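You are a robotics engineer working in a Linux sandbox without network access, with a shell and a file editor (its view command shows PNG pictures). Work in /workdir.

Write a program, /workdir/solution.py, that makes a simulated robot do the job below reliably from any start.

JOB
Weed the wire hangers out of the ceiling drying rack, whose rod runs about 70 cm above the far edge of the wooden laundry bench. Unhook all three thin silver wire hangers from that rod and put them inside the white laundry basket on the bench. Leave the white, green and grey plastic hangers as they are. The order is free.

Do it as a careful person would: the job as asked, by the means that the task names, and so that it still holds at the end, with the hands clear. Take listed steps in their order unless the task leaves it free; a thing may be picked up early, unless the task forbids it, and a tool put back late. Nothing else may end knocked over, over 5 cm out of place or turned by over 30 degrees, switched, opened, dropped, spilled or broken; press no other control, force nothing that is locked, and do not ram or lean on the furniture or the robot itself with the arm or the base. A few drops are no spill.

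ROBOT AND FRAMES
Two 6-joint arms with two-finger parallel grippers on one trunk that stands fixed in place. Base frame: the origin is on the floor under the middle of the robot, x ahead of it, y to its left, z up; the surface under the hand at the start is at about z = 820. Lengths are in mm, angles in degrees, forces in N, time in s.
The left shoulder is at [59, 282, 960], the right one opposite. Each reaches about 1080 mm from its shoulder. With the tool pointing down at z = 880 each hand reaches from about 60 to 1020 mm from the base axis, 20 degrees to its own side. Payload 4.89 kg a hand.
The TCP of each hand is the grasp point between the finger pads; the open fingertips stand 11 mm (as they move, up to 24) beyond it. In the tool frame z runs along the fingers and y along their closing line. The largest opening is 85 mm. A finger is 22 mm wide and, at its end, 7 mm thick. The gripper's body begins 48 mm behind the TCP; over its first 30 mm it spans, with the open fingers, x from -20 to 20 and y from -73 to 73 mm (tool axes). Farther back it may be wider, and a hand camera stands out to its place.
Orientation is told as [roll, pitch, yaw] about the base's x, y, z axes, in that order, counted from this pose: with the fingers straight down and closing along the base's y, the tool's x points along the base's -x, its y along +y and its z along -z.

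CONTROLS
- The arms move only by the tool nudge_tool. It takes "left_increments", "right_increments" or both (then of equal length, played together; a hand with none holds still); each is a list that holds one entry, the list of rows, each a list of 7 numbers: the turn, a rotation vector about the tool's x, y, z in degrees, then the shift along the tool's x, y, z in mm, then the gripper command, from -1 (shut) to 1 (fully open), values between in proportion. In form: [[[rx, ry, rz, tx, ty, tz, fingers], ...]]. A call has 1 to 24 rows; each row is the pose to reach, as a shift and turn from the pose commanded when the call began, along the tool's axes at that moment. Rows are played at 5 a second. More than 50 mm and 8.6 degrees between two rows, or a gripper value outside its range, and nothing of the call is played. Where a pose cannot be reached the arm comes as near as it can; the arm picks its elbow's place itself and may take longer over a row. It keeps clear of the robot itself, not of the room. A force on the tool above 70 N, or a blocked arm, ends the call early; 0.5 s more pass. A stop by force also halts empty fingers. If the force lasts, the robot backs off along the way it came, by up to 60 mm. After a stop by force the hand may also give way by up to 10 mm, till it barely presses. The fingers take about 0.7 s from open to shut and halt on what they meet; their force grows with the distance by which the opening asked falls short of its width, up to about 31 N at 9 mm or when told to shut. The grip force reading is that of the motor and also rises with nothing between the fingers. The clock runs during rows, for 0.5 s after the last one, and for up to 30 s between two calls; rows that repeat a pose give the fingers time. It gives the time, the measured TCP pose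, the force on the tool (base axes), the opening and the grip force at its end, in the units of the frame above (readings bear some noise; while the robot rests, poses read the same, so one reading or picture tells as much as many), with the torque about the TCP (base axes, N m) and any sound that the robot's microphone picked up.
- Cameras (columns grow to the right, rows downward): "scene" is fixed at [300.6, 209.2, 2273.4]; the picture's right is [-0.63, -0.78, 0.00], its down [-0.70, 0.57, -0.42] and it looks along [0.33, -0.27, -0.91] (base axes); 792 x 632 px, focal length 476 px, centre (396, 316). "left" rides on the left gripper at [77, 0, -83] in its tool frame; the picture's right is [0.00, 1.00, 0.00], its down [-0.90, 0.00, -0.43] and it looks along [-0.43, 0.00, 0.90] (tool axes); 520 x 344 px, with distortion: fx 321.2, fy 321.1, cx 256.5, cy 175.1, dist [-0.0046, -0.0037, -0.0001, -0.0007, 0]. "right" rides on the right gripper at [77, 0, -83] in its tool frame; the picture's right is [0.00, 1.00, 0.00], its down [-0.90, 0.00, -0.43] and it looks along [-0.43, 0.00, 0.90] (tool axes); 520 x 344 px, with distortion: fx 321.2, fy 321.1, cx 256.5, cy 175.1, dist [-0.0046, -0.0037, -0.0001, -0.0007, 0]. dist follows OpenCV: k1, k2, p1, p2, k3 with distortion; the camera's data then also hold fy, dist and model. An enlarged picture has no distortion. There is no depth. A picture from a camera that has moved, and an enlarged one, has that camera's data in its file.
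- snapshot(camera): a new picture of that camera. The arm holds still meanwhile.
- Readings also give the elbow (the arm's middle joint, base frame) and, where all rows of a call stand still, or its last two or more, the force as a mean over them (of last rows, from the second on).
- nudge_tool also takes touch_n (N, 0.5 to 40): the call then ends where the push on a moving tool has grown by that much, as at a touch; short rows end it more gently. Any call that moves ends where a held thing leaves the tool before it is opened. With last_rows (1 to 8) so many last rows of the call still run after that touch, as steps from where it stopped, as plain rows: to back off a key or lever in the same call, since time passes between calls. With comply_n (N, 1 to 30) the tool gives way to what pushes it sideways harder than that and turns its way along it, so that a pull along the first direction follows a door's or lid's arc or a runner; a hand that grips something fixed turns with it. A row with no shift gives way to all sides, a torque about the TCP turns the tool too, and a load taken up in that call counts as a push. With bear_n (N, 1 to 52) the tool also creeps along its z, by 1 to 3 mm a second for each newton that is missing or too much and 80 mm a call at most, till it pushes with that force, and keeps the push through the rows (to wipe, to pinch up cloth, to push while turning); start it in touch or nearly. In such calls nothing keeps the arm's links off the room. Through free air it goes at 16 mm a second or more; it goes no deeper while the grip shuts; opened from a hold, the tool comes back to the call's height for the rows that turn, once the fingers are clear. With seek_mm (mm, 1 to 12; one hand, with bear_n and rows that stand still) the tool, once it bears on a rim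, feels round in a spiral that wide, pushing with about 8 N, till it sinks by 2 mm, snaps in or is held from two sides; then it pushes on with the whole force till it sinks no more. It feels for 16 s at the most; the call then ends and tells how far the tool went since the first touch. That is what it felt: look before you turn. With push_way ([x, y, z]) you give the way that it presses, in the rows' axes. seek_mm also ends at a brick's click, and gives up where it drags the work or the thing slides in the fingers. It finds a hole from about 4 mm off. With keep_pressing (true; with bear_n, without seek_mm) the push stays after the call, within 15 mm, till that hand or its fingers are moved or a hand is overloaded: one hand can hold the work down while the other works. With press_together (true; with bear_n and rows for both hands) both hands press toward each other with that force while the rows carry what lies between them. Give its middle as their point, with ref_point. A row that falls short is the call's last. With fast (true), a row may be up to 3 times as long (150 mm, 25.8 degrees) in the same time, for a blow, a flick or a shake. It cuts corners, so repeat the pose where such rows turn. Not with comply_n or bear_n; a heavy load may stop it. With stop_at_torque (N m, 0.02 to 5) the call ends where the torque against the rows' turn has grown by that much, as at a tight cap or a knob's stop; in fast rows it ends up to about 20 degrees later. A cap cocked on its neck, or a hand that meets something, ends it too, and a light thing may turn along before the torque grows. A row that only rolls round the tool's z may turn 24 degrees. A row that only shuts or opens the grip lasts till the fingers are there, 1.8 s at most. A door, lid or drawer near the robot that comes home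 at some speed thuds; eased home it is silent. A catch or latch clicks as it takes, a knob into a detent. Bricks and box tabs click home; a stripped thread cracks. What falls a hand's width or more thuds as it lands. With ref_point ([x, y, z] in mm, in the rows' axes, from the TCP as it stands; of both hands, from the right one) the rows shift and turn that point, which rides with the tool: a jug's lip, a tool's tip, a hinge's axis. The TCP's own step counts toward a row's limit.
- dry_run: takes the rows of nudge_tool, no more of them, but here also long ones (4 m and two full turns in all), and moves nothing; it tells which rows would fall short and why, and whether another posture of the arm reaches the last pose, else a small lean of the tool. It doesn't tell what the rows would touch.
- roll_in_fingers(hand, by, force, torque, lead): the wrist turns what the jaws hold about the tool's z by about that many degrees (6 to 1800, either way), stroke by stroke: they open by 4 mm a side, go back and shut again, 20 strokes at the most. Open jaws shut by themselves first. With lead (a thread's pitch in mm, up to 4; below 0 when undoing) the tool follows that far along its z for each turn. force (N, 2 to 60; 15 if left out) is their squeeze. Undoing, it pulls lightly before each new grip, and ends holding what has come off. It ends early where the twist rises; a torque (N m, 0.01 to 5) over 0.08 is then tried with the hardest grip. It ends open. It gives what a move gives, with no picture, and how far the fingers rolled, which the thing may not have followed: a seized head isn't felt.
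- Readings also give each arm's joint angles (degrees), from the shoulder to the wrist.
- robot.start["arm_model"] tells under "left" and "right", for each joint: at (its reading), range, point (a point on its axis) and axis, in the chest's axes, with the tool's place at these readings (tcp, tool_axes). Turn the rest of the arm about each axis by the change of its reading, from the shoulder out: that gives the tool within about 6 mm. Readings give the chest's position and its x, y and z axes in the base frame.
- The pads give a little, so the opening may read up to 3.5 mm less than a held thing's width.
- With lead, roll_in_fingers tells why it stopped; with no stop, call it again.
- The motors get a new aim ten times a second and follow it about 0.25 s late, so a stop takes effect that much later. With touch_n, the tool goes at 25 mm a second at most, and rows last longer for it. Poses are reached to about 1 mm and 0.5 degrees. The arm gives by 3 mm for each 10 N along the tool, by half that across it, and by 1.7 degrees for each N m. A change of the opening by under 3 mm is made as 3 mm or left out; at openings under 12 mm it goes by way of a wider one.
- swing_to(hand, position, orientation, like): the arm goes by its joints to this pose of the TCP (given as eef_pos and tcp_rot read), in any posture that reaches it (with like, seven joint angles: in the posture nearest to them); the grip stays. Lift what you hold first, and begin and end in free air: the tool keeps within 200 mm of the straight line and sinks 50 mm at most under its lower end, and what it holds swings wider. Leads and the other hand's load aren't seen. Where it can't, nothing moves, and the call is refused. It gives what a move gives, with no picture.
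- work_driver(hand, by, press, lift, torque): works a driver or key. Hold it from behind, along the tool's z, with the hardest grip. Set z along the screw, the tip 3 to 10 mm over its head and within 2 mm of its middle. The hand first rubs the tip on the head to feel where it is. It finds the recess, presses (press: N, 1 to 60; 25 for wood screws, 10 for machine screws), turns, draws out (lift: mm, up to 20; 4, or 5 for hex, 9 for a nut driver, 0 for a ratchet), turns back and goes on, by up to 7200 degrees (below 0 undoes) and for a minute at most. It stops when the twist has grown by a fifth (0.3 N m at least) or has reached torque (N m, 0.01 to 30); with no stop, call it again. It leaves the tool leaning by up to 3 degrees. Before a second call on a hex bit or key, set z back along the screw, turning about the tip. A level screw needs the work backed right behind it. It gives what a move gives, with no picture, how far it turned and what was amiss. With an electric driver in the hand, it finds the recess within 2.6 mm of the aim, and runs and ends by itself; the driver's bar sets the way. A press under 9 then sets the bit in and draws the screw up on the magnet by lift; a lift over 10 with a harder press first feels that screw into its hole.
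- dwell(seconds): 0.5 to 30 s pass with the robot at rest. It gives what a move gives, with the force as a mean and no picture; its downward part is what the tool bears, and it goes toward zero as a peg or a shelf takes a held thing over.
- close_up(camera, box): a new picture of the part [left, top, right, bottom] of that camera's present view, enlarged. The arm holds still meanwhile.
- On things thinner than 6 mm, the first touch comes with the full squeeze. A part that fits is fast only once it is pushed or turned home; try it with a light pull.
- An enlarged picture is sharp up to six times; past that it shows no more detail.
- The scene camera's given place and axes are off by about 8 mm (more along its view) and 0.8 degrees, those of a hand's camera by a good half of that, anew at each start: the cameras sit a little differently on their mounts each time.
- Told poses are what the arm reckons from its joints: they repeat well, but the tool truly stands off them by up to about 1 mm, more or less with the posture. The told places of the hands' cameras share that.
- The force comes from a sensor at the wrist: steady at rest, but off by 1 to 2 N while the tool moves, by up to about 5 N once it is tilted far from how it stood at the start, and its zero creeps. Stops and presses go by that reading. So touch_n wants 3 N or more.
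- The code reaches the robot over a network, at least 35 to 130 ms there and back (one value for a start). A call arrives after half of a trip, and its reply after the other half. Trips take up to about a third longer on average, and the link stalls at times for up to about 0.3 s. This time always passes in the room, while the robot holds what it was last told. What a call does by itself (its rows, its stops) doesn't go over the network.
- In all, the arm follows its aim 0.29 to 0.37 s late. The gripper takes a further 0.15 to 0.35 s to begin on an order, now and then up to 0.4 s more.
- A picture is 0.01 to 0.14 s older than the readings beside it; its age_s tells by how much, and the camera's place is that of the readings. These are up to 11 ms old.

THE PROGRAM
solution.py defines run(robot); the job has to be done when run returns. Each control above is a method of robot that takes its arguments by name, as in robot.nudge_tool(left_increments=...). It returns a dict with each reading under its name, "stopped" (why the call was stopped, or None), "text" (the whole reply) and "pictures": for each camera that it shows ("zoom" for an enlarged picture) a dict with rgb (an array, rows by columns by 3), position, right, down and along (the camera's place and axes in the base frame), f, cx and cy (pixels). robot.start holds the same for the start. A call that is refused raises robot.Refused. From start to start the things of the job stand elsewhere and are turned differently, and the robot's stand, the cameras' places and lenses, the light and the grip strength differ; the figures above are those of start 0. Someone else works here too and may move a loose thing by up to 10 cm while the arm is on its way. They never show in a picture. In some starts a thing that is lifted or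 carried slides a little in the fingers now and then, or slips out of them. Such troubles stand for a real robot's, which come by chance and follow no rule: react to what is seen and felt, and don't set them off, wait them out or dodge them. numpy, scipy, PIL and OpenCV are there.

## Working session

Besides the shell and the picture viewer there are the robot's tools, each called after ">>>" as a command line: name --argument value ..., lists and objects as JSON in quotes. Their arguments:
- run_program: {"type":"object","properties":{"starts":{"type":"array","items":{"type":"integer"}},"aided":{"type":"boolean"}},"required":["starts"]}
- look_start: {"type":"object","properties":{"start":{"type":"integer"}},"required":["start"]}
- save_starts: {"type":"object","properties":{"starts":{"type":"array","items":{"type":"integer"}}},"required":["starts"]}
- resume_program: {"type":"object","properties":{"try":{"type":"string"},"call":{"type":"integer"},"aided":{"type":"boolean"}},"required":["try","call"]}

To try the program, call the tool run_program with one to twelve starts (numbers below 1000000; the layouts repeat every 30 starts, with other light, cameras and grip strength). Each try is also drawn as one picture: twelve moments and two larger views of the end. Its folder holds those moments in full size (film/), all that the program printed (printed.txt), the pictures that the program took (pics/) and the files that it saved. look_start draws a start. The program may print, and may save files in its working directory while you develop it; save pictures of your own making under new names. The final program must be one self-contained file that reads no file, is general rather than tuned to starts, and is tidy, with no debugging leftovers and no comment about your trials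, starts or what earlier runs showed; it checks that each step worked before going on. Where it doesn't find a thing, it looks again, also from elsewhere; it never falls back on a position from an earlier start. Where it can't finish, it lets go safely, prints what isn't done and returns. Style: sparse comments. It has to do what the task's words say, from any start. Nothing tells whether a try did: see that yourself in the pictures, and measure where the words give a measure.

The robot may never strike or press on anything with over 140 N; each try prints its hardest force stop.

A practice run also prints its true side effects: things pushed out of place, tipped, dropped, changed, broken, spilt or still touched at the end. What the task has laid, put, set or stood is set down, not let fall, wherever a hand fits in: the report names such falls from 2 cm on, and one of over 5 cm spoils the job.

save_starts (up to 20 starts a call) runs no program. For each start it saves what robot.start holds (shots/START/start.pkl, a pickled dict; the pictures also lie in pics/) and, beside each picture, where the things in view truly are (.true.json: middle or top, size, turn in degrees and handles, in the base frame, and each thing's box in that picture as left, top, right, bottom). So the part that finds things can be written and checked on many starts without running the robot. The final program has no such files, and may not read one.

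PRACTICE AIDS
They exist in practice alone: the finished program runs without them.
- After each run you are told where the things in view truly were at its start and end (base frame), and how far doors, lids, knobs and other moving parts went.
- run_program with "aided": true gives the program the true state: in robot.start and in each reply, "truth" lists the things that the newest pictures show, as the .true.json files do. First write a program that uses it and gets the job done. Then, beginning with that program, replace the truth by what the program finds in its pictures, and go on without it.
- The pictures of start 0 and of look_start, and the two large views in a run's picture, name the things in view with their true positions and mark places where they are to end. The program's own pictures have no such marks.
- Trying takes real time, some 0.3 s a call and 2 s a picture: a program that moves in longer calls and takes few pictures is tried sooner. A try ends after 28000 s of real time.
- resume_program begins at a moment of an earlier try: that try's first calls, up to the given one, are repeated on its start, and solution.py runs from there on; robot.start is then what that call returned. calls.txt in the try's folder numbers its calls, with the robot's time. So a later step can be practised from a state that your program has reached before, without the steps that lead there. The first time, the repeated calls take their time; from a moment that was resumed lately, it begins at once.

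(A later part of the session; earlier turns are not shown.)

```bash
cd /workdir && cat v7.py && cat p4.py
```

```text
from lib import *
import lib,sys,json,glob
lib.note=lambda *a,**k:None
rng=np.random.default_rng(int(sys.argv[1]))
N=int(sys.argv[2])
for s in map(int,sys.argv[3:]):
    st=pickle.load(open(f'shots/{s}/start.pkl','rb'))
    tr=json.load(open(glob.glob(f'shots/{s}/pics/*scene.true.json')[0]))
    tr=tr if isinstance(tr,list) else list(tr.values())[0]
    b=[x for x in tr if 'laundry' in x['name']][0]; B=shift(*b['centre'][:2])@turn(Z,b['yaw'])
    L=Kinematics(st,'left');R=Kinematics(st,'right'); park=R.balls(R.posture(PARK)); out=[]
    for n in range(N):
        room=Room(); room.rod=np.array([939,1501.])+rng.normal(0,2,2)
        nb=lambda: B@shift(*rng.normal(0,3,2))@turn(Z,rng.normal(0,.5))
        room.basket=nb()
        try:
            lay=room.lay_plan(L); M=room.meeting(R,L,lay,END_GRIP)
        except Trouble as t: out.append(str(t)); continue
        for k in range(3):
            H=M@turn(Y,abs(rng.normal(0,3)),PIVOT)@offset(rng.normal(0,(.7,.3,.5,3,3,3)))
            q=L.posture(H@hook_grip())
            if q is None: out.append('noq'); continue
            gap,way=room.carry(L,q,H,lay.entry,park)
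            if gap<0: out.append('CARRY'); continue
            q=room.follow(L,q,way)[1]; b0=room.basket; room.basket=nb(); hook=rng.choice([-1,1])
            arm=SimpleNamespace(kin=L,q=q,tool=way[-1])
            try:
                pl,arc=room.landing(arm,room.basket@lay.spot@shift(y=5-5*k),hook,hook*rng.uniform(-10,3),rng.normal(0,2))
                q0=room.follow(L,q,line(way[-1],[HOVER@arc[0]],40,7))[1]
                out.append(f'{gap:.0f}/{q[3]:.0f}/{q0[3]:.0f}/{arc[-1][2,3]-FLOOR_Z:.0f}')
            except Trouble as t: out.append('LAND')
            room.basket=b0
    print(s,' '.join(out),flush=True)


# ---------------------------------------------------------------- planning

END_GRIP = shift(-164, 0, 60) @ level(0, 24) @ shift(z=-5)
WATCH, HOVER = shift(-65, 0, -120), shift(z=45)
LEAN, LANDING_TILT = 18.0, 8.0
PARK = pose((155, -280, 1630)) @ level(0, 70) @ shift(z=242)
STANDBY = pose((380, 300, 1390), DOWN)
TRUNK = np.array([(-85, 0, z, 30) for z in range(1000, 1400, 50)] + [(-90, y, 1470, 95) for y in (-80, 0, 80)])


def hook_grip(skew=0.0, twist=0.0):
    """The tool in the hanger's frame: jaws across the hook, the hand leaning away from its camera."""
    return pose(RING) @ turn(Z, twist) @ turn(Y, skew) @ turn(X, -LEAN) @ turn(Z, 90) @ pose(R=DOWN)


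def tipping(foot, grip, tipped=80, lean=0, slant=0, steps=1):
    """Tool poses that tip a hanger over its lower edge while the hook swivels about an axis of that slant."""
    axis = turn(Y, slant)[:3, 0]
    return [foot @ shift(y=drag) @ turn(X, -a) @ shift(z=-FOOT_V) @ turn(axis, a - b + LEAN, RING) @ grip
            for a, b, drag in np.linspace((LANDING_TILT, LANDING_TILT + LEAN, 0), (tipped, lean, 6), steps + 1)]


def around_end(H, angle, swivel):
    """The fingertips to both sides of the end of a hanger that has gone by `angle` of its swivel."""
    return H @ turn(Z, angle) @ turn(Z, swivel - angle, PIVOT) @ shift(z=-8) @ END_GRIP @ shift(z=-35)


def unhooking(H, hook):
    """Tool poses that take the hook up, over the rod, down beside it and away."""
    aside = 47 if hook > 0 else 56
    path = [(0, 0), (0, 14), (0, 17), (4, 26), (11, 34), (24, 46), (40, 45), (aside, 28), (aside, -42)]
    return [H @ shift(hook * u, 0, v) @ END_GRIP for u, v in path] + [H @ shift(-65, 0, -45) @ END_GRIP]


def looking(eye, target):
    """The tool, camera on top, that shows the target a little above the fingers."""
    d = np.subtract(target, eye)
    az, el = np.degrees([np.arctan2(d[1], d[0]), np.arctan2(d[2], np.hypot(*d[:2]))])
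    return pose(eye) @ level(az, el + 18) @ shift(-77, 0, 83)


def upright(p):
    return pose(p[:3]) @ turn(Z, p[3]) @ turn(Y, p[4]) @ turn(X, p[5])


def bearings(H):
    return np.r_[H[:3, 3], Rot.from_matrix(H[:3, :3]).as_euler("ZYX", degrees=True)]


class Room:
    def __init__(self):
        self.basket = None
        self.rod = None

    def gap(self, balls, other=None, rack=True):
        gaps = [ball_gap(balls, TRUNK)]
        if self.basket is not None:
            gaps.append(basket_gap(self.basket, balls))
        if self.rod is not None and rack:
            d = self.rod - (240, 213) - balls[:, [0, 2]]
            gaps.append((np.linalg.norm(np.maximum(d, 0), axis=1) + np.minimum(d.max(1), 0) - balls[:, 3]).min())
        if other is not None:
            gaps.append(ball_gap(balls, other) - 15)
        return min(gaps)

    def follow(self, kin, q, poses, load=None, bent=0, **options):
        """The least clearance along these poses, with the elbow that far bent, and the joint angles at their end."""
        least, bent = np.inf, min(bent, q[3] - 1)
        for T in poses:
            q, before = kin.inverse(T, q), q
            if q is None or q[3] < bent or np.abs(q - before).max() > 45:
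                return -np.inf, before
            least = min(least, self.gap(kin.balls(q, load), **options))
        return least, q

    def route(self, arm, goal, other):
        kin = arm.kin
        q = kin.posture(goal)
        if q is None:
            raise Trouble(f"the {arm.side} hand cannot reach its goal")

        def by_joints(a, b):
            return [kin.forward(v)[0] for v in np.linspace(a, b, int(np.abs(b - a).max() / 7) + 2)[1:]]

        def ways():
            if arm.q[5] * q[5] > 0 and abs(q[6] - arm.q[6]) < 170:
                yield line(arm.tool, [goal], 40, 7)
            yield by_joints(arm.q, q)
            for swing, lift, fold in ((0, -15, 0), (0, 0, -20), (0, -25, 15), (0, -20, -15), (20, -10, 0)):
                via = (arm.q + q) / 2 + [swing, lift, 0, fold, 0, 0, 0]
                yield by_joints(arm.q, via) + by_joints(via, q)

        wanted = min([35] + [self.gap(kin.balls(v, arm.load), other) - 3 for v in (arm.q, q)])
        best = (-np.inf, None)
        for way in ways():
            best = max(best, (self.follow(kin, arm.q, way, arm.load, other=other)[0], way), key=first)
            if best[0] >= wanted:
                break
        if best[0] < 12: note("route gap", arm.side, best[0], wanted)  #DBG
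        if best[0] < min(wanted - 5, 0):
            raise Trouble(f"the {arm.side} arm has no free way")
        return best[1][:-1] + [goal]

    def carry(self, kin, q, start, goal, other=None, bends=(18, 10)):
        """A way on which the hanger keeps hanging straight, turned whichever way round the wrist allows."""
        grip, a, b = hook_grip(), bearings(start), bearings(goal)
        short = (b[3] - a[3] + 180) % 360 - 180
        spins, detours = (short, short - 360 * np.sign(short)), (None, (0, 0, -35), (-25, 40, -50))
        ways = []
        for bent, spin, detour, part in itertools.product(bends, spins, detours, (1, 0.6, 0.3, 0)):
            b[3] = a[3] + spin
            low = np.r_[a[:3] + detour, a[3], 0, 0] if detour else a
            spun = np.r_[low[:3] + part * (b - low)[:3], b[3], part * b[4:]]
            way = [upright(p) @ grip for s, e in ((a, low), (low, spun), (spun, b))
                   for p in np.linspace(s, e, int(np.linalg.norm((e - s) / np.repeat([30, 7], 3))) + 2)[1:]]
            gap = self.follow(kin, q, way, inv(grip), other=other, bent=bent)[0]
            ways.append((min(gap, bent), way))
            if gap > 18:
                break
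        return max(ways, key=first)

    def way_down(self, kin, q, foot, grip, slants):
        """How flat the arm has room to lay the hanger, best about the first of the slants."""
        ways = []
        for tipped in range(82, 49, -4):
            for lean, slant in itertools.product((0, -7, -14, -21), slants):
                gap = self.follow(kin, q, tipping(foot, grip, tipped, lean, slant, 4), bent=12)[0]
                score = 3 * min(gap, 6) + min(gap, 14) + 0.1 * gap + tipped - 0.4 * abs(slant - slants[0])
                ways.append((score, gap, (tipped, lean, slant)))
            if max(ways)[1] > 14:
                break
        return max(ways)

    def landing(self, arm, foot, hook, skew, twist):
        """The skew to land with, as near to the given one as the arm has room for, and the way down from there."""
        choices = (foot, np.linspace(skew, 0, int(abs(skew) / 3) + 2)), (foot @ turn(Z, -twist), (-6, -3, 0, 3, 6))
        for spot, skews in choices:
            plans = []
            for tried in skews:
                grip, slant = hook_grip(tried, twist), hook * (5.5 if hook * tried > -7 else -4)
                stand = tipping(spot, grip)[0]
                gap, q = self.follow(arm.kin, arm.q, line(arm.tool, [HOVER @ stand, stand], 40, 7), bent=12)
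                if gap < 0:
                    continue
                score, gap, how = self.way_down(arm.kin, q, spot, grip, [slant, slant / 2, 0])
                if gap > 0:
                    plans.append((score - abs(tried - skew), tried, tipping(spot, grip, *how, 24)))
                    dbg = {**(dbg if len(plans) > 1 else {}), tried: (round(gap), how)}  #DBG
            if plans:
                note("landing", round(skew, 1), round(twist, 1), spot is foot, round(max(plans, key=first)[1], 1), dbg[max(plans, key=first)[1]])  #DBG
                return max(plans, key=first)[1:]
        raise Trouble("the floor of the basket is out of reach")

    def swivel_plan(self, kin, H, hook):
        """How far to turn a hanger on its hook so that the upper arm stays clear of the basket."""
        plans = []
        for angle in (0, 7, -7, -14, -21):
            T = H @ turn(Z, angle)
            q = kin.posture(T @ END_GRIP)
            if q is not None and (angle == 0 or -22 < bearings(T)[3] < 6):
                gap = self.follow(kin, q, unhooking(T, hook)[-4:], rack=False)[0]
                plans.append((min(gap, 14) - 0.1 * abs(angle), gap, angle))
        _, gap, angle = max(plans, default=(0, -np.inf, 0))
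        note("swivel", gap, angle)  #DBG
        if gap < -25:
            raise Trouble("a hanger is out of reach")
        return angle

    def retreat(self, arm, H, other):
        """Out of the rack and down, for a hanger that hung at H."""
        ways = []
        for yaw, aside in ((0, -20), (-10, -20), (-20, -20), (-20, 20), (10, -20)):
            places = [shift(-170, -20, -60), shift(-300, aside, -120) @ turn(Z, yaw) @ turn(Y, 12)]
            way = line(arm.tool, [H @ T @ END_GRIP for T in places], 25, 5)
            gap = self.follow(arm.kin, arm.q, way[1:], inv(END_GRIP), other=other, rack=False)[0]
            ways.append((min(gap, 22) - 0.3 * abs(yaw), way))
        note("retreat", [round(max(w[0], -99)) for w in ways])  #DBG
        return max(ways, key=first)[1]

    def lay_plan(self, kin):
        """How a hanger that hangs from this arm enters the basket, lands on edge and is tipped flat."""
        plans, grip = [], hook_grip()
        for along, side in itertools.product((0, 20, -20, 32, -32), (0, 180)):
            if plans and abs(along) > 20:
                break
            spot = turn(Z, side) @ shift(along, -102 + 0.5 * abs(along), FLOOR_Z)
            foot = self.basket @ spot
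            landing = tipping(foot, grip)[0]
            q = kin.posture(landing)
            if q is None:
                continue
            ways_in = []
            for tilt in (0, 12, -12, 22, -22, 30, -30):
                entry = foot @ shift(tilt, 30, RIM_Z - FLOOR_Z + 62 + 2.6 * abs(tilt)) @ turn(Y, tilt)
                way = line(landing, [HOVER @ landing, entry @ grip], 60, 10)
                gap, end = self.follow(kin, q, way)
                gap = min([gap] + [self.gap(hanger_balls(T @ inv(grip))) + 12 for T in way])
                ways_in.append((min(gap, 22) + 0.3 * min(end[3], 35) - 0.05 * abs(tilt), gap, entry, end[6]))
            score_in, gap_in, entry, wrist = max(ways_in, key=first)
            score_down, gap_down, _ = self.way_down(kin, q, foot, grip, [0])
            if min(gap_in, gap_down) > 0:
                score = score_in + score_down - 0.2 * abs(along) - 0.025 * abs(wrist)
                plans.append((score, SimpleNamespace(spot=spot, entry=entry, wrist=wrist)))
                plans[-1][1].dbg = (foot[:2, 1], np.array([gap_in, gap_down, along, bearings(entry)[4], *_, wrist]))  #DBG
        if not plans:
            raise Trouble("the floor of the basket is out of reach")
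        note("lay", *max(plans, key=first)[1].dbg)  #DBG
        return max(plans, key=first)[1]

    def meeting(self, giver, taker, lay, held):
        """Where a hanger that is held by its end changes hands."""
        plans = []
        places = itertools.product((380, 430, 480), (10, 80, 150, 220), (1215, 1260), (30, 45, 60, 75), (12, 22, 32))
        for x, y, z, yaw, pitch in places:
            H = upright((x, y, z, yaw, pitch, 0))
            give, take = H @ held, H @ hook_grip()
            qg, qt = giver.posture(give), taker.posture(take @ WATCH)
            if qg is None or qt is None or qg[5] > -30 or abs(qt[6]) > 150:
                continue
            gap, q = self.follow(taker, qt, [take @ WATCH, take], other=giver.balls(qg))
            gap = min(gap, self.gap(giver.balls(qg, inv(held))), self.follow(giver, qg, [give @ shift(z=-110)])[0])
            if gap > 5:
                cost = 0.05 * abs(q[6] - lay.wrist) + 0.2 * pitch + 0.01 * y
                plans.append((min(gap, 35) + 0.3 * min(qt[3], 35) - cost, H, q))
        for wanted, (_, H, q) in itertools.product((15, 0), sorted(plans, key=first, reverse=True)[:25]):
            if self.carry(taker, q, H, lay.entry, bends=[18])[0] > wanted:
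                note("meeting", bearings(H), round(_), q)  #DBG
                return H
        raise Trouble("the hands have no place to meet")
```

```bash
cd /workdir && cat p1.py p2.py
```

```text
"""Moves the wire hangers from the drying rack into the laundry basket. Poses are 4x4 matrices; mm and degrees."""
import itertools
from functools import cached_property
from types import SimpleNamespace

import cv2
import numpy as np
from scipy.ndimage import gaussian_filter, gaussian_filter1d, maximum_filter
from scipy.signal import fftconvolve
from scipy.spatial.transform import Rotation as Rot

X, Y, Z = np.eye(3)
DOWN = np.diag([-1.0, 1.0, -1.0])
BENCH_Z = 820.0
FLOOR_Z, RIM_Z = BENCH_Z + 4, BENCH_Z + 270
ROD_RADIUS = 11.5
OPEN = 85.0


class Trouble(Exception):
    pass


# ---------------------------------------------------------------- geometry

def first(entry):
    return entry[0]


def unit(v):
    v = np.asarray(v, float)
    return v / np.maximum(np.linalg.norm(v, axis=-1, keepdims=True), 1e-9)


def pose(p=(0, 0, 0), R=None):
    T = np.eye(4)
    T[:3, 3] = p
    if R is not None:
        T[:3, :3] = R
    return T


def shift(x=0.0, y=0.0, z=0.0):
    return pose((x, y, z))


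def turn(axis, deg, about=(0, 0, 0)):
    R = Rot.from_rotvec(axis * deg, degrees=True).as_matrix()
    return pose(about - R @ about, R)


def inv(T):
    return np.linalg.inv(T)


def apply(T, points):
    return np.asarray(points) @ np.swapaxes(T[..., :3, :3], -1, -2) + T[..., None, :3, 3]


def difference(A, B):
    D = inv(A) @ B
    return np.r_[Rot.from_matrix(D[:3, :3]).as_rotvec(degrees=True), D[:3, 3]]


def offset(d):
    return pose(d[3:], Rot.from_rotvec(d[:3], degrees=True).as_matrix())


def apart(A, B):
    d = difference(A, B)
    return np.linalg.norm(d[3:]), np.linalg.norm(d[:3])


def line(start, goals, mm, deg):
    poses = []
    for goal in goals:
        length, angle = apart(start, goal)
        n = int(max(1, np.ceil(length / mm), np.ceil(angle / deg)))
        poses += [start @ offset(difference(start, goal) * k / n) for k in range(1, n + 1)]
        start = goal
    return poses


def level(az, el=0.0):
    """Fingers toward that bearing and elevation, closing sideways, camera on top."""
    return turn(Z, az) @ turn(Y, -90 - el) @ pose(R=DOWN) @ turn(Z, 180)


def basket_gap(basket, balls):
    p = apply(inv(basket), balls[:, :3])
    height = np.clip(p[:, 2], FLOOR_Z, RIM_Z - 9)
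    t = (height - FLOOR_Z) / (RIM_Z - FLOOR_Z)
    lip = 9.0 * (t > 0.85)
    q = np.abs(p[:, :2]) - np.column_stack([156 + 28 * t, 61 + 28 * t])
    side = np.linalg.norm(np.maximum(q, 0), axis=1) + np.minimum(q.max(1), 0) - 88 - lip
    return (np.hypot(side, p[:, 2] - height) - lip - balls[:, 3]).min()


def ball_gap(a, b):
    return (np.linalg.norm(a[:, None, :3] - b[:, :3], axis=2) - a[:, None, 3] - b[:, 3]).min()


def resample(corners, step):
    """Points along a polyline, and its direction at each."""
    corners = np.asarray(corners, float)
    along = np.r_[0, np.cumsum(np.linalg.norm(np.diff(corners, axis=0), axis=1))]
    cuts = np.linspace(0, along[-1], max(2, round(along[-1] / step) + 1))
    p = np.column_stack([np.interp(cuts, along, c) for c in corners.T])
    return (p[1:] + p[:-1]) / 2, unit(p[1:] - p[:-1])


def curves(polylines, step):
    return [np.vstack(part) for part in zip(*(resample(c, step) for c in polylines))]


# A hanger's frame: origin in the middle of its bar, x along the bar, z toward the hook.
HALF = [(0, 0), (195, 0), (200, 1), (207, 5), (210, 13), (208, 24), (200, 37), (187, 48.5), (170, 57.5), (150, 62),
        (140, 59.5), (129, 53.5), (120, 58), (100, 68), (60, 83), (20, 98), (10, 104), (4, 116), (0, 122)]
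HOOK = [(0, 122), (0, 133), (10, 142), (20, 152), (24, 164), (23, 175), (17, 185), (9, 189.5), (0, 191),
        (-9, 189), (-17, 184), (-23, 174), (-25, 164), (-23, 156)]
LUG = [(136, -2), (136, -14), (143, -23), (152, -25), (160, -23), (165, -18), (165, -12)]
ROD_V, RING_V, FOOT_V = 177.0, 167.0, -27.0


def flat(outline, sign):
    return [(sign * u, 0, v) for u, v in outline]


BODY = [flat(part, sign) for part in (HALF, LUG) for sign in (-1, 1)]
HULL = curves(BODY + [flat(HOOK, 1)], 24)[0]
RING, PIVOT = (0, 0, RING_V), (-200, 0, 25)
SAGGED_HULL = np.vstack([HULL, apply(turn(Y, 13, PIVOT), HULL[HULL[:, 2] < 20])])


def hanger_balls(H, hull=HULL):
    return np.column_stack([apply(H, hull), np.full(len(hull), 5.0)])


# ---------------------------------------------------------------- arms

class Kinematics:
    def __init__(self, start, side):
        m = {k: np.array(v, float) for k, v in start["arm_model"][side].items()}
        chest = pose(start["chest position"], np.transpose(start["chest axes"]))
        self.at = m["at"]
        self.limits = m["range"].T + np.outer([3, -3], m["range"][:, 1] > 0)
        self.point = apply(chest, m["point"])
        self.axis = unit(m["axis"] @ chest[:3, :3].T)
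        self.tool = chest @ pose(m["tcp"], Rot.from_matrix(m["tool_axes"].T).as_matrix())
        self.inward = -1.0 if side == "left" else 1.0
        self.bend = -self.inward
        self.hull = HULL if side == "left" else SAGGED_HULL

    def forward(self, q):
        turns = Rot.from_rotvec(self.axis * np.radians(q - self.at)[:, None]).as_matrix()
        R, t = np.eye(3), np.zeros(3)
        points, axes = [], []
        for p, a, T in zip(self.point, self.axis, turns):
            points.append(R @ p + t)
            axes.append(R @ a)
            t = t + R @ (p - T @ p)
            R = R @ T
        return pose(t, R) @ self.tool, np.array(points), np.array(axes)

    def inverse(self, goal, q):
        q = np.array(q, float)
        for _ in range(40):
            T, points, axes = self.forward(q)
            err = np.r_[goal[:3, 3] - T[:3, 3], 200 * Rot.from_matrix(goal[:3, :3] @ T[:3, :3].T).as_rotvec()]
            if np.linalg.norm(err) < 0.5:
                return q
            J = np.vstack([np.cross(axes, T[:3, 3] - points).T, 200 * axes.T])
            dq = np.degrees(np.linalg.solve(J.T @ J + 25 * np.eye(7), J.T @ err))
            q = np.clip(q + dq * min(1, 20 / np.abs(dq).max()), *self.limits)
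        return None

    def posture(self, goal):
        """Joint angles for a pose, elbow up and the wrist bent to the side that this arm works with."""
        wrist = apply(goal, [(0, 0, -242)])[0] - self.point[0]
        bearing = np.arctan2(self.inward * wrist[1], wrist[0]) - np.arcsin(min(1, 134 / np.hypot(*wrist[:2])))
        q = np.array([np.degrees(bearing), 0, 0, 90, 90, 90, 0.0])
        across = self.forward(q)[2][1]
        along = self.bend * goal[:3, 2]
        q[4] = (np.degrees(np.arctan2(along @ np.cross(across, Z), -along[2])) + 166) % 360 - 76
        q[5] = self.bend * np.degrees(np.arccos(np.clip(self.inward * goal[:3, 2] @ across, -1, 1)))
        T, points, axes = self.forward(q)
        if np.linalg.norm(points[4] + goal[:3, 3] - T[:3, 3] - points[0]) > 806:
            return None
        q[6] = difference(T, goal)[2] * np.sign(axes[6] @ T[:3, 2])
        return self.inverse(goal, np.clip(q, *self.limits))

    def balls(self, q, load=None):
        """Spheres (x, y, z, radius) that cover the links, the hand and a hanger held at `load`."""
        T, p, a = self.forward(q)
        across = self.inward * a[1]
        h = apply(T, [(0, 0, -262), (0, 0, -85), (0, -45, -60), (0, 45, -60), (40, 0, -110), (77, 0, -95),
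                      (0, 0, -30), (0, 0, 0)])
        links = [(p[0], p[1] + 20 * across, 72, 4), (p[1], p[3] + 131 * across, 47, 30),
                 (p[3] + 145 * across, p[3], 60, 4), (p[3], p[4], 60, 18),
                 (p[4] - 28 * across, p[5], 50, 7), (p[5] + 0.2 * (p[5] - p[6]), p[6], 46, 6), (h[0], h[1], 42, 8),
                 (h[2], h[3], 28, 3), (h[4], h[5], 30, 2), (h[6], h[7], 22, 2)]
        balls = [np.column_stack([np.linspace(s, e, n), np.full(n, r)]) for s, e, r, n in links]
        return np.vstack(balls if load is None else balls + [hanger_balls(T @ load, self.hull)])


class Arm:
    def __init__(self, robot, side):
        self.robot, self.side = robot, side
        self.kin = Kinematics(robot.start, side)
        self.opening = OPEN
        self.load = None
        self.read(robot.start)
        self.mount = camera_mount(robot.start["pictures"][side], self.tool)

    def read(self, reply):
        s = self.side
        R = Rot.from_euler("xyz", reply[s + "_tcp_rot"], degrees=True).as_matrix()
        self.tool = pose(reply[s + "_eef_pos"], R @ DOWN)
        self.q = np.array(reply[s + "_joint angles"], float)
        self.width = reply[s + "_grip_width"]
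        if self.load is not None and self.width < 1.5:
            print(f"A hanger has slipped out of the {s} hand.")
            self.load = None

    def play(self, poses, **options):
        """True if the tool got to the last of the poses."""
        command = 2 * self.opening / OPEN - 1
        for k in range(0, len(poses), 24):
            part = poses[k:k + 24]
            rows = [difference(self.tool, T).tolist() + [command] for T in part]
            reply = self.robot.nudge_tool(**{self.side + "_increments": [rows]}, **options)
            self.read(reply)
            mm, deg = apart(self.tool, part[-1])
            if not reply["stopped"] and mm > 5: note("settle", self.side, round(mm), self.q, [l for l in reply["text"].split("\n") if "row" in l])  #DBG
            if reply["stopped"] or mm > 15 or deg > 5:
                note("short", self.side, str(reply["stopped"])[:62], round(mm), round(deg), reply[self.side + "_contact_force"])  #DBG
                return False
        return True

    def rest(self):
        self.read(self.robot.dwell(seconds=0.8))

    def attempt(self, *goals, mm=40.0, deg=7.0, **options):
        return self.play(line(self.tool, goals, mm, deg), **options)

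    def move(self, *goals, **options):
        if not self.attempt(*goals, **options):
            raise Trouble(f"the {self.side} arm was stopped on its way")

    def fingers(self, opening):
        self.opening = opening
        self.play([self.tool] * 2)

    def nearest(self, poses):
        return int(np.argmin([apart(self.tool, T)[0] for T in poses]))

    def spans_hook(self):
        return 46 < self.width < 58

    def check_hook(self):
        if not self.spans_hook():
            raise Trouble(f"a hanger has slipped in the {self.side} hand")

    def release(self, **options):
        self.fingers(70)
        self.load = None
        self.attempt(self.tool @ shift(z=-60), **options)

    def look(self):
        return View(self.robot.snapshot(camera=self.side)["pictures"][self.side], self.mount)

    def balls(self):
        return self.kin.balls(self.q, self.load)
```

```bash
cd /workdir && cat p3.py; cat lib.py mk.sh dev.py; nproc
```

```text
# ---------------------------------------------------------------- seeing

def rounded_box(a, b, r, z):
    t = np.radians(np.arange(0, 91, 10))
    arc = np.column_stack([a - r + r * np.cos(t), b - r + r * np.sin(t), np.full(len(t), z)])
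    return np.vstack([arc, arc[::-1] * (-1, 1, 1), arc * (-1, -1, 1), arc[::-1] * (1, -1, 1), arc[:1]])


def model(polylines, step, wire=False):
    points, tangents = curves(polylines, step)
    return SimpleNamespace(points=points, tangents=tangents, wire=wire)


def pad_edges(side):
    face, inner, outer = 42.5 * side, 44.1 * side, 49.3 * side
    return [[(11, inner, -24), (11, inner, 7)], [(11, outer, -24), (11, outer, 7)], [(9, face, 10.8), (-9, face, 10.8)],
            [(-10.5, face, -20), (-10.5, face, 9)]] + 3 * [[(11, inner, 8), (11, outer, 8)]]


PADS = model(pad_edges(1) + pad_edges(-1), 2)
RIM = model([rounded_box(290, 195, 105, RIM_Z), rounded_box(272, 177, 88, RIM_Z)], 8)
SKETCH, FRAME = model(BODY, 12, wire=True), model(BODY, 6, wire=True)
ENDS = [flat(HALF[2:8], s) for s in (1, -1)]
NECKS = {s: model([flat([(4, 137), (18, 150)], s)], 2, wire=True) for s in (1, -1)}
HANGERS = {s: model(BODY + 3 * ENDS + 2 * [flat(HOOK, s)], 5, wire=True) for s in (1, -1)}


class View:
    def __init__(self, picture, mount=np.eye(4)):
        self.pose = pose(picture["position"], np.transpose([picture[k] for k in ("right", "down", "along")])) @ mount
        self.eye = self.pose[:3, 3]
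        self.f, self.centre = picture["f"], np.array([picture["cx"], picture["cy"]]) - 0.5
        rgb = np.asarray(picture["rgb"], np.float32)
        size = rgb.shape[1::-1]
        if picture.get("dist") is not None:
            lens = np.array([[self.f, 0, self.centre[0]], [0, self.f, self.centre[1]], [0, 0, 1]])
            maps = cv2.initUndistortRectifyMap(lens, np.array(picture["dist"], float), None, lens, size, cv2.CV_32F)
            rgb = cv2.remap(rgb, *maps, cv2.INTER_CUBIC, borderMode=cv2.BORDER_REPLICATE).clip(0)
        self.rgb = rgb  #DBG
        self.size = np.array(size)
        grey = rgb.mean(2)
        self.grey = np.log(grey + 0.3 * np.median(grey) + 1)

    def project(self, points):
        p = (points - self.eye) @ self.pose[:3, :3]
        scale = self.f / np.maximum(p[..., 2], 20)
        return p[..., :2] * scale[..., None] + self.centre, scale

    def inside(self, uv, border=3):
        return ((uv > border) & (uv < self.size - 1 - border)).all(-1)

    def sample(self, uv, image=None):
        rows = uv.reshape(-1, uv.shape[-2], 2).astype(np.float32)
        image = self.grey if image is None else image
        parts = [cv2.remap(image, rows[k:k + 30000], None, cv2.INTER_LINEAR, borderMode=cv2.BORDER_REPLICATE)
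                 for k in range(0, len(rows), 30000)]
        return np.vstack(parts).reshape(uv.shape[:-1] + image.shape[2:])

    @cached_property
    def lines(self):
        """For each of twelve directions, how much a thin line stands out near each pixel."""
        pixels = np.dstack(np.meshgrid(*map(np.arange, self.size)))
        maps = []
        for angle in np.arange(12) * np.pi / 12:
            along, normal = np.array([[np.cos(angle), np.sin(angle)], [-np.sin(angle), np.cos(angle)]])
            g = sum(self.sample(pixels + k * along) for k in (-3, -1.5, 0, 1.5, 3)) / 5
            a, b = (self.sample(pixels + k * normal, g) for k in (-3, 3))
            raw = np.maximum(np.abs(g - (a + b) / 2) - 0.6 * np.abs(a - b), 0)
            near = maximum_filter(raw / (raw + 0.08), 3)
            near = gaussian_filter(near, 1.3) - gaussian_filter(near, 8)
            maps.append(near / (near.std() + 0.02))
        return np.array(maps)

    def across(self, shape, T, reach):
        """Evidence (0 to 1) for a wire or an edge at steps to either side of each point of a shape."""
        points = apply(T, shape.points)
        uv, scale = self.project(points)
        ahead = self.project(apply(T, shape.points + shape.tangents))[0] - uv
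        along = unit(ahead)
        normal = along[..., ::-1] * (1, -1)
        step = np.maximum(scale, 0.6) if shape.wire else np.full_like(scale, 0.6)
        cut = uv[..., None, :] + (normal * step[..., None])[..., None, :] * np.arange(-reach - 4, reach + 5)[:, None]
        g = sum(self.sample(cut + k * along[..., None, :]) for k in (-2, 0, 2)) / 3
        if shape.wire:
            middle, spread = (g[..., 8:] + g[..., :-8]) / 2, np.abs(g[..., 8:] - g[..., :-8])
            raw = sum(np.abs(g[..., k:k - 8] - middle) for k in (3, 4, 5)) / 3 - 0.6 * spread
        else:
            raw = 0.5 * np.abs(g[..., 5:-3] - g[..., 3:-5])
        raw = np.maximum(raw, 0)
        weight = np.minimum(np.linalg.norm(ahead, axis=-1) / scale, 1) * self.inside(uv)
        return raw / (raw + 0.06), weight, uv, normal / step[..., None]


def support(views, shape, T, slack=2):
    """How much better the pictures show a shape at T than just beside it."""
    total = mass = 0
    for view in views:
        evidence, weight = view.across(shape, T, 8)[:2]
        gain = evidence[..., 8 - slack:9 + slack].max(-1) - evidence[..., [0, 1, -2, -1]].mean(-1)
        total, mass = total + (gain * weight).sum(-1), mass + weight.sum(-1)
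    return total / np.maximum(mass, 0.15 * len(shape.points))


def fit(views, shape, T, spread, about=(0, 0, 0)):
    """The pose near T that the pictures show best; spread is its likely error, as in difference()."""
    rng = np.random.default_rng(0)
    spread = np.asarray(spread, float)

    def at(x):
        return T @ pose(about) @ offset(x * spread) @ inv(pose(about))

    x, cov = np.zeros(6), np.eye(6)
    for count in (4000, 1500, 800, 500, 400, 400):
        tries = rng.multivariate_normal(np.zeros(6), cov, count).astype(np.float32)
        tries[0] = 0
        score, mass = 0, 1e-6
        for view in views:
            evidence, weight, uv, normal = view.across(shape, at(x), 50)
            seen = weight > 0.05
            if not seen.any():
                continue
            slope = np.float32([((view.project(apply(at(x + d), shape.points))[0] - uv) * normal).sum(1)[seen] * 100
                                for d in np.eye(6) / 100])
            moves = tries @ slope
            evidence = gaussian_filter1d(evidence[seen], 0.6 + 0.12 * moves.std(), axis=1)
            cells = np.stack([moves + 50, np.broadcast_to(np.float32(range(seen.sum())), moves.shape)], -1)
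            score, mass = score + view.sample(cells, evidence) @ weight[seen], mass + weight.sum()
        strain = (x + tries) ** 2 * (spread > 0)
        best = tries[np.argsort(0.002 * strain.sum(1) + (strain > 16).sum(1) - score / mass)[:30]]
        x, cov = x + best[0], 1.3 * np.cov(best.T) + 0.03 * cov
    return at(x)


def search_plane(views, shape, z, span, cell=5.0):
    """Likely poses of a shape that lies level at height z over the bench, the best first."""
    xs, ys = np.arange(-50, 1000, cell), np.arange(-850, 850, cell)
    ground = np.dstack([*np.meshgrid(xs, ys, indexing="ij"), np.full((len(xs), len(ys)), z)])
    field = 0
    for view in views:
        uv = view.project(ground)[0]
        g = view.sample(uv, cv2.GaussianBlur(view.grey, None, 1.0))
        slope = (cv2.Sobel(g, -1, 0, 1) + 1j * cv2.Sobel(g, -1, 1, 0)) / 8
        field = field + view.inside(uv) * slope ** 2 / (np.abs(slope) ** 2 + 0.03 ** 2)
    field = gaussian_filter(field, 1.2) - gaussian_filter(field, 7)
    half = int(np.linalg.norm(shape.points[:, :2], axis=1).max() / cell) + 2
    scores = []
    for yaw in range(0, span, 3):
        stamp = np.zeros((2 * half + 1,) * 2, np.complex64)
        cells = np.round(apply(turn(Z, yaw), shape.points)[:, :2] / cell).astype(int)
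        np.add.at(stamp, tuple((half - cells).T), -(apply(turn(Z, yaw), shape.tangents) @ (1, -1j, 0)) ** 2)
        scores.append(fftconvolve(field, stamp, "same").real)
    return [shift(xs[i], ys[j]) @ turn(Z, 3 * k) for k, i, j in peaks(np.array(scores), 9)[:20]]


def camera_mount(picture, tool):
    """The error of a hand camera's given pose, from where it shows the open fingers."""
    view = View(picture)
    return inv(view.pose) @ tool @ inv(fit([view], PADS, tool, (0.4, 0.4, 0.4, 5, 5, 5))) @ view.pose


def best_fit(views, shape, guesses, spread, about=(0, 0, 0)):
    poses = [fit(views, shape, T, spread, about) for T in guesses]
    return max(((support(views, shape, T), T) for T in poses), key=first)


def baskets_in(views, guesses):
    return [fit(views, RIM, T, (0, 0, 2.5, 15, 15, 0)) for T in guesses[:6]]


def rod_places(views):
    """Where (x, z) a dark rod may run across in front of the robot, the best first."""
    grid = np.stack(np.meshgrid(np.arange(740, 1160, 3.0), np.arange(1400, 1620, 2.0), np.arange(-380, 0, 20.0),
                                indexing="ij"), -1)[..., [0, 2, 1]]
    score = 0
    for view, side in itertools.product(views, (-1, 1)):
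        out = side * unit(np.cross(Y, grid - view.eye))
        inner, outer = (view.sample(view.project(grid + r * out)[0]) for r in (ROD_RADIUS - 4, ROD_RADIUS + 4))
        score = score + np.tanh(3 * (outer - inner)).mean(-1)
    return [grid[i, j, 0, ::2] for i, j in peaks(score, 11)]


def peaks(score, size):
    cells = np.argwhere(score == maximum_filter(score, size))
    return cells[np.argsort(-score[tuple(cells.T)])]


def scan(views, shape, poses):
    """A quick, forgiving score for a wire shape at each of many poses."""
    total = 0
    for view in views:
        uv, scale = view.project(apply(poses, shape.points))
        ahead = view.project(apply(poses, shape.points + shape.tangents))[0] - uv
        bins = np.round(np.arctan2(ahead[..., 1], ahead[..., 0]) * 12 / np.pi).astype(int) % 12
        u, v = np.moveaxis(np.clip(np.round(uv), 0, view.size - 1).astype(int), -1, 0)
        weight = view.inside(uv) * np.minimum(np.linalg.norm(ahead, axis=-1) / scale, 1)
        total = total + np.sqrt(0.05 + np.maximum((view.lines[bins, v, u] * weight).mean(-1), -0.05))
    return total / len(views)


def hangers_on(views, rod):
    """The wire hangers on a rod at (x, z), the surest first; hook is 1 where a hook opens toward the robot, else -1."""
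    places = np.array([shift(rod[0], y, rod[1] - ROD_V) for y in range(-620, 300, 3)])
    poses = places[:, None] @ np.array([turn(Z, yaw) for yaw in np.arange(-45, 46, 1.5)])
    guesses = [poses[i, j] for i, j in peaks(scan(views, SKETCH, poses), 9)[:8]]
    fits = [fit(views, FRAME, H, (0.5, 0.5, 1.5, 4, 4, 4)) for H in guesses]
    scores = [np.sort([support([view], FRAME, H) for view in views])[:2 * len(views) // 3].mean() for H in fits]
    note("rod", rod, [(round(H[1, 3]), round(s, 2)) for s, H in zip(scores, fits)])  #DBG
    found = []
    for score, H in sorted(zip(scores, fits), key=first, reverse=True):
        if score > 0.35 and all(abs(H[1, 3] - other.pose[1, 3]) > 10 for other in found):
            vote = sum(s * support([view], NECKS[s], H, 1) for view in views for s in NECKS)
            note("neck", round(vote, 2), H=H)  #DBG
            found.append(SimpleNamespace(pose=H, hook=1 if vote > 0 else -1, sure=abs(vote) > 0.8))
    return found


def hanger_in(view, basket, before=None):
    """Whether a wire hanger lies in the basket, other than those that an earlier view shows."""
    places = np.array([basket @ shift(x, y, FLOOR_Z + 2) for x, y in itertools.product(range(-78, 79, 6), repeat=2)])
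    yaws = [side + yaw for side in (0, 180) for yaw in range(-42, 43, 3)]
    turns = np.array([turn(Z, yaw) @ turn(X, -90) @ shift(z=-60) for yaw in yaws])
    poses = (places[:, None] @ turns).reshape(-1, 4, 4)
    scores = scan([view], SKETCH, poses) - (scan([before], SKETCH, poses) if before else 0)
    score, H = best_fit([view], FRAME, poses[np.argsort(scores)[-5:]], (3, 2, 3, 5, 10, 5))
    note("free", round(score, 2), before and round(best_fit([before], FRAME, [H], (0, 0.5, 0, 2, 0, 2))[0], 2))  #DBG
    return score > 0.36 and (not before or score > 0.15 + best_fit([before], FRAME, [H], (0, 0.5, 0, 2, 0, 2))[0])
from dat import *
import time
exec(''.join(open(f).read() for f in ('p1.py','p2.py','p3.py','p4.py')))
def note(*a,**k): print('   ',*a)
def draw(v,items,z=2,box=None):
    im=cv2.resize(np.clip(v.rgb*min(2,130/v.rgb.mean()),0,255).astype('u1'),None,fx=z,fy=z,interpolation=cv2.INTER_CUBIC)
    for (sh,T),c in zip(items,[(255,0,0),(0,255,0),(255,255,0),(0,255,255)]*5):
        for p in v.project(apply(T,sh.points))[0]:
            if abs(p).max()<3000: cv2.circle(im,tuple(np.round((p+.5)*z-.5).astype(int).tolist()),1,c,-1)
    return im if box is None else im[box[1]*z:box[3]*z,box[0]*z:box[2]*z]
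class Rb:
    def __init__(s,st): s.start=st
def mount_of(l,side): return Arm(Rb(l[0]['start']),side).mount
def wires(t): return sorted([x for x in t if x['name']=='wire hanger'],key=lambda x:x['centre'][1])
def err(H,t):
    c=apply(H,[(0,0,83)])[0];w=wires(t)
    if not w: return None
    x=min(w,key=lambda x:np.linalg.norm(x['centre']-c));return (x['centre']-c)@H[:3,:3]
def load(run,s):
    l=pickle.load(open(f'runs/{run}_start{s}/log.pkl','rb'))
    for e in l:
        if e['tag']=='pic': e['pic']['rgb']=cv2.imdecode(e['pic'].pop('png'),1)
    return l
def pic(l,n): return [e for e in l if e['tag']=='pic' and e['n']==n][0]
def tbasket(l):
    b=[x for x in l[0]['start']['truth'] if 'laundry' in x['name']][0];return shift(*b['centre'][:2])@turn(Z,b['yaw'])
NAMES=sum([[n]*k for n,k in zip('sh up el fo w1 w2 w3 body cam tip'.split(),(4,30,4,18,7,6,8,3,2,2))],[])
def arm_at(l,n,side):
    A=Arm(Rb(l[0]['start']),side);A.read(pic(l,n)['r']);return A
#!/bin/sh
cd /workdir
if [ "$1" = final ]; then cat p1.py p2.py p3.py p4.py p5.py | grep -v '#DBG' > solution.py; else cat p1.py p2.py p3.py p4.py p5.py dev.py > solution.py; fi
python -c "import ast;ast.parse(open('solution.py').read())" && wc -l solution.py


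import pickle, traceback
np.set_printoptions(precision=1, suppress=True, linewidth=200, legacy='1.25')
LOG, TXT, LAST = [], [], {}
def note(*a, H=None, B=None):
    t = LAST.get('truth'); a = list(a)
    if t and H is not None:
        c = apply(H, [(0, 0, 83)])[0]; w = [x for x in t if x['name'] == 'wire hanger']
        if w:
            x = min(w, key=lambda x: np.linalg.norm(x['centre'] - c))
            a += ['err', (x['centre'] - c) @ H[:3, :3], round((x['yaw'] - bearings(H)[3] + 90) % 180 - 90, 1), x['tilt'], x['foot_top_z']]
    elif H is not None: a += [bearings(H)]
    if B is not None:
        w = [x for x in t or [] if 'laundry' in x['name']]
        a += ['err', w[0]['centre'][:2] - B[:2, 3], round((w[0]['yaw'] - bearings(B)[3] + 90) % 180 - 90, 1)] if w else [bearings(B)[[0, 1, 3]]]
    LOG.append(dict(tag=a[0], args=a[1:], H=H, B=B))
    TXT.append(f"{LAST.get('n', 0):3} {LAST.get('time_s', 0):6.1f} " + ' '.join(map(str, a)))
class Spy:
    def __init__(s, r): s.r = r; s.start = r.start; s.Refused = r.Refused
    def __getattr__(s, k):
        def f(**kw):
            r = getattr(s.r, k)(**kw)
            LAST['n'] = LAST.get('n', 0) + 1; LAST.update({k: v for k, v in r.items() if k.startswith(('left', 'right', 'time'))})
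            if r.get('pictures'):
                LAST['truth'] = r.get('truth')
                for c, p in r['pictures'].items():
                    p = dict(p); p['png'] = cv2.imencode('.png', p.pop('rgb'))[1]
                    LOG.append(dict(tag='pic', cam=c, pic=p, truth=r.get('truth'), n=LAST['n'], r={k: v for k, v in LAST.items() if k.startswith(('left', 'right'))}))
            ex = [l[:110] for l in r['text'].split('\n') if any(w in l for w in ('heard', 'sound', 'leant', 'leaves', 'left the', 'slid'))]
            if ex: note('!!', ex)
            return r
        return f
real_run = run
def run(robot):
    LOG.append(dict(tag='start', start=dict(robot.start))); LAST['truth'] = robot.start.get('truth')
    try: real_run(Spy(robot))
    except Exception: print(traceback.format_exc()[-900:])
    finally:
        pickle.dump(LOG, open('log.pkl', 'wb')); open('log.txt', 'w').write('\n'.join(TXT) + '\n')
2
```

```bash
cd /workdir && sed -i "s/tr=tr if isinstance(tr,list) else list(tr.values())\[0\]/tr=tr['things']/" v7.py && ls shots | tr '\n' ' ' && (OMP_NUM_THREADS=1 timeout 550 python v7.py 1 8 1 0 > /tmp/a.txt 2>&1 & OMP_NUM_THREADS=1 timeout 550 python v7.py 2 8 7 1 > /tmp/b.txt 2>&1; wait; cat /tmp/a.txt /tmp/b.txt)
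```

```text
0 1 10 11 12 13 14 15 16 17 18 19 2 20 21 22 23 24 25 26 27 28 29 3 4 5 6 7 8 9 1 18/29/37/91 18/29/34/91 18/29/13/79 18/29/18/79 18/29/15/79 18/29/14/79 18/29/14/79 18/29/20/79 18/29/31/91 18/29/27/91 18/29/18/79 18/29/33/91 18/28/17/79 18/28/19/79 18/28/26/79 18/27/19/79 18/27/34/91 18/27/36/91 18/29/29/79 18/29/25/79 18/29/16/79 18/28/40/91 18/28/18/79 18/28/16/79
0 15/40/72/27 15/40/73/27 15/40/69/27 13/39/72/27 13/39/72/27 13/39/64/27 15/39/71/27 15/39/79/27 15/39/73/27 12/38/72/27 12/38/64/27 12/38/74/27 10/37/78/27 10/37/69/27 10/37/66/27 13/39/71/27 13/39/76/27 13/39/76/27 10/39/74/27 10/39/67/27 10/39/65/27 13/39/78/27 13/39/73/27 13/39/72/27
7 18/40/77/27 18/40/83/27 18/40/75/27 18/42/78/27 18/42/75/27 18/42/82/27 18/42/70/27 18/42/76/27 18/42/77/27 18/42/74/27 18/42/77/27 18/42/80/27 18/41/74/27 18/41/79/27 18/41/82/27 18/41/68/27 18/41/82/27 18/41/80/27 18/41/72/27 18/41/73/27 18/41/76/27 18/43/77/27 18/43/76/27 18/43/76/27
1 18/27/26/79 18/27/29/79 18/27/23/79 18/31/34/91 18/31/32/91 18/31/27/91 18/30/22/79 18/30/17/79 18/30/16/79 18/32/39/91 18/32/32/91 18/32/15/79 18/28/35/91 18/28/21/79 18/28/20/79 18/29/30/91 18/29/21/79 18/29/13/79 18/28/23/79 18/28/19/79 18/28/36/91 18/30/20/79 18/30/20/79 18/30/16/79
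```

```bash
cd /workdir && (OMP_NUM_THREADS=1 timeout 570 python v7.py 3 2 2 3 4 5 6 8 9 10 11 12 13 14 15 > /tmp/a.txt 2>&1 & OMP_NUM_THREADS=1 timeout 570 python v7.py 4 2 16 17 18 19 20 21 22 23 24 25 26 27 28 29 > /tmp/b.txt 2>&1; wait; cat /tmp/a.txt /tmp/b.txt); grep -n "basket" runs/058_start15/log.txt | head -50; ls runs | tail -30
```

```text
2 18/40/72/27 18/40/81/40 18/40/75/27 18/34/80/27 18/34/92/27 18/34/80/27
3 18/37/61/27 18/37/68/27 18/37/70/27 18/38/64/27 18/38/64/27 18/38/73/27
4 18/51/83/27 18/51/78/27 18/51/90/27 18/39/67/27 18/39/72/27 18/39/71/27
5 18/49/74/27 18/49/58/27 18/49/65/27 18/49/69/27 18/49/71/27 18/49/68/27
6 18/35/69/27 18/35/61/27 18/35/71/40 18/47/80/27 18/47/83/27 18/47/80/27
8 18/36/74/27 18/36/81/27 18/36/75/27 18/37/82/27 18/37/65/27 18/37/71/27
9 18/48/74/27 18/48/74/27 18/48/83/27 18/33/80/27 18/33/85/27 18/33/79/27
10 18/50/69/27 18/50/62/27 18/50/76/40 18/50/70/27 18/50/69/27 18/50/58/27
11 18/38/58/27 18/38/58/27 18/38/66/27 18/37/63/27 18/37/64/27 18/37/63/27
12 18/62/102/27 18/62/105/27 18/62/109/27 18/62/108/27 18/62/106/27 18/62/102/27
13 18/46/81/27 18/46/82/27 18/46/76/27 18/46/87/27 18/46/81/27 18/46/82/27
14 18/41/71/27 18/41/79/27 18/41/76/27 18/40/77/27 18/40/75/27 18/40/76/27
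15 18/35/89/27 18/35/86/27 18/35/84/27 18/36/82/27 18/36/81/27 18/36/78/27
16 18/40/79/27 18/40/81/27 18/40/74/27 18/42/79/27 18/42/77/27 18/42/76/27
17 18/45/67/27 18/45/59/27 18/45/75/53 18/45/83/27 18/45/81/27 18/45/79/27
18 18/35/72/27 18/35/71/27 18/35/72/27 18/36/74/27 18/36/71/27 18/36/71/27
19 18/51/69/27 18/51/64/27 18/51/70/27 18/34/68/27 18/34/77/40 18/34/66/27
20 18/39/77/27 18/39/70/27 18/39/68/27 18/39/78/27 18/39/71/27 18/39/75/27
21 18/39/69/27 18/39/74/27 18/39/70/27 18/39/70/27 18/39/65/27 18/39/75/27
22 18/43/74/27 18/43/73/27 18/43/77/27 18/43/73/27 18/43/82/40 18/43/77/27
23 18/44/75/27 18/44/77/27 18/44/78/27 18/44/76/27 18/44/73/27 18/44/80/27
24 18/33/73/27 18/33/76/27 18/33/70/27 18/34/62/27 18/34/71/27 18/34/75/27
25 18/46/73/27 18/46/78/27 18/46/79/27 18/45/78/27 18/45/75/27 18/45/72/27
26 18/40/75/27 18/40/71/27 18/40/75/27 18/41/82/40 18/41/81/27 18/41/72/27
27 18/44/76/27 18/44/78/27 18/44/84/27 18/45/83/27 18/45/78/27 18/45/81/27
28 18/44/82/27 18/44/77/27 18/44/82/27 18/45/79/27 18/45/86/27 18/45/75/27
29 18/45/77/27 18/45/85/27 18/45/74/27 18/44/74/27 18/44/77/27 18/44/78/27
2:  5    5.5 basket search [51. 32. 29. 30. 30. 32.] err [ 0.5 -0.3] 0.6
37: 82  191.8 basket check [49. 45. 29.] err [-0.6 -0.5] 0.6
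77:146  327.4 basket check [18. 21.] err [75.6  5.7] 4.0
81:148  331.6 basket check [25. 21. 23. 20.] err [54.7  3.8] 3.9
85:150  335.7 basket check [27. 23. 25. 11.] err [28.3 -4. ] 3.9
87:150  335.7 !! setback the basket does not stay in its place
91:156  343.9 basket check [31. 27. 17. 21.] err [16.6  0.8] -0.2
95:158  348.1 basket check [31. 28. 22. 23. 18. 11.] err [14.8 19.2] -0.2
99:160  352.8 basket check [35. 31. 25. 19. 12. 22.] err [16.9  0.9] -0.0
101:160  352.8 !! setback the basket does not stay in its place
105:166  361.5 basket check [31. 28. 21. 19. 23. 13.] err [14.9 19.4] -0.2
109:168  365.7 basket check [35. 31. 25. 20. 16. 22.] err [16.5  1. ] -0.1
113:170  370.1 basket check [31. 28. 21. 19. 22. 11.] err [14.9 18.9] -0.2
115:170  370.1 !! setback the basket does not stay in its place
119:176  378.5 basket check [35. 31. 24. 20. 16. 22.] err [16.5  1.4] -0.1
123:178  382.3 basket check [32. 28. 22. 18. 23. 15.] err [15.3 18.5] -0.3
127:180  386.3 basket check [34. 30. 24. 19. 16. 22.] err [16.4  1.4] -0.1
129:180  386.3 !! setback the basket does not stay in its place
133:186  394.7 basket check [31. 28. 21. 18. 22. 12.] err [15.2 18.2] -0.1
137:188  398.8 basket check [35. 31. 24. 19. 17. 22.] err [16.6  1.6] -0.1
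141:190  402.6 basket check [32. 28. 19. 17. 23. 11.] err [15.3 17.9] -0.1
143:190  402.6 !! setback the basket does not stay in its place
147:196  410.9 basket check [35. 31. 26. 20. 17. 23.] err [16.7  1.2] -0.2
151:198  415.0 basket check [31. 27. 21. 17. 23. 13.] err [15.1 18.7] -0.2
155:200  418.9 basket check [35. 31. 25. 20. 12. 17.] err [16.7  0.4] -0.2
157:200  418.9 !! setback the basket does not stay in its place
161:206  427.4 basket check [31. 27. 21. 22. 22. 13.] err [15.2 18.9] -0.2
165:208  431.6 basket check [35. 31. 19. 17. 23. 12.] err [16.3  1.3] -0.0
169:210  435.6 basket check [32. 28. 22. 22. 13. 23.] err [15.1 18.6] -0.2
171:210  435.6 !! setback the basket does not stay in its place
052_start215
052_start216
053_start0
053_start1
053_start15
053_start17
053_start2
053_start21
053_start27
053_start3
053_start4
053_start5
053_start7
053_start9
054_start1
055_start1
056_start1
057_start1
058_start0
058_start1
058_start15
058_start17
058_start2
058_start21
058_start27
058_start3
058_start4
058_start5
058_start7
058_start9
```

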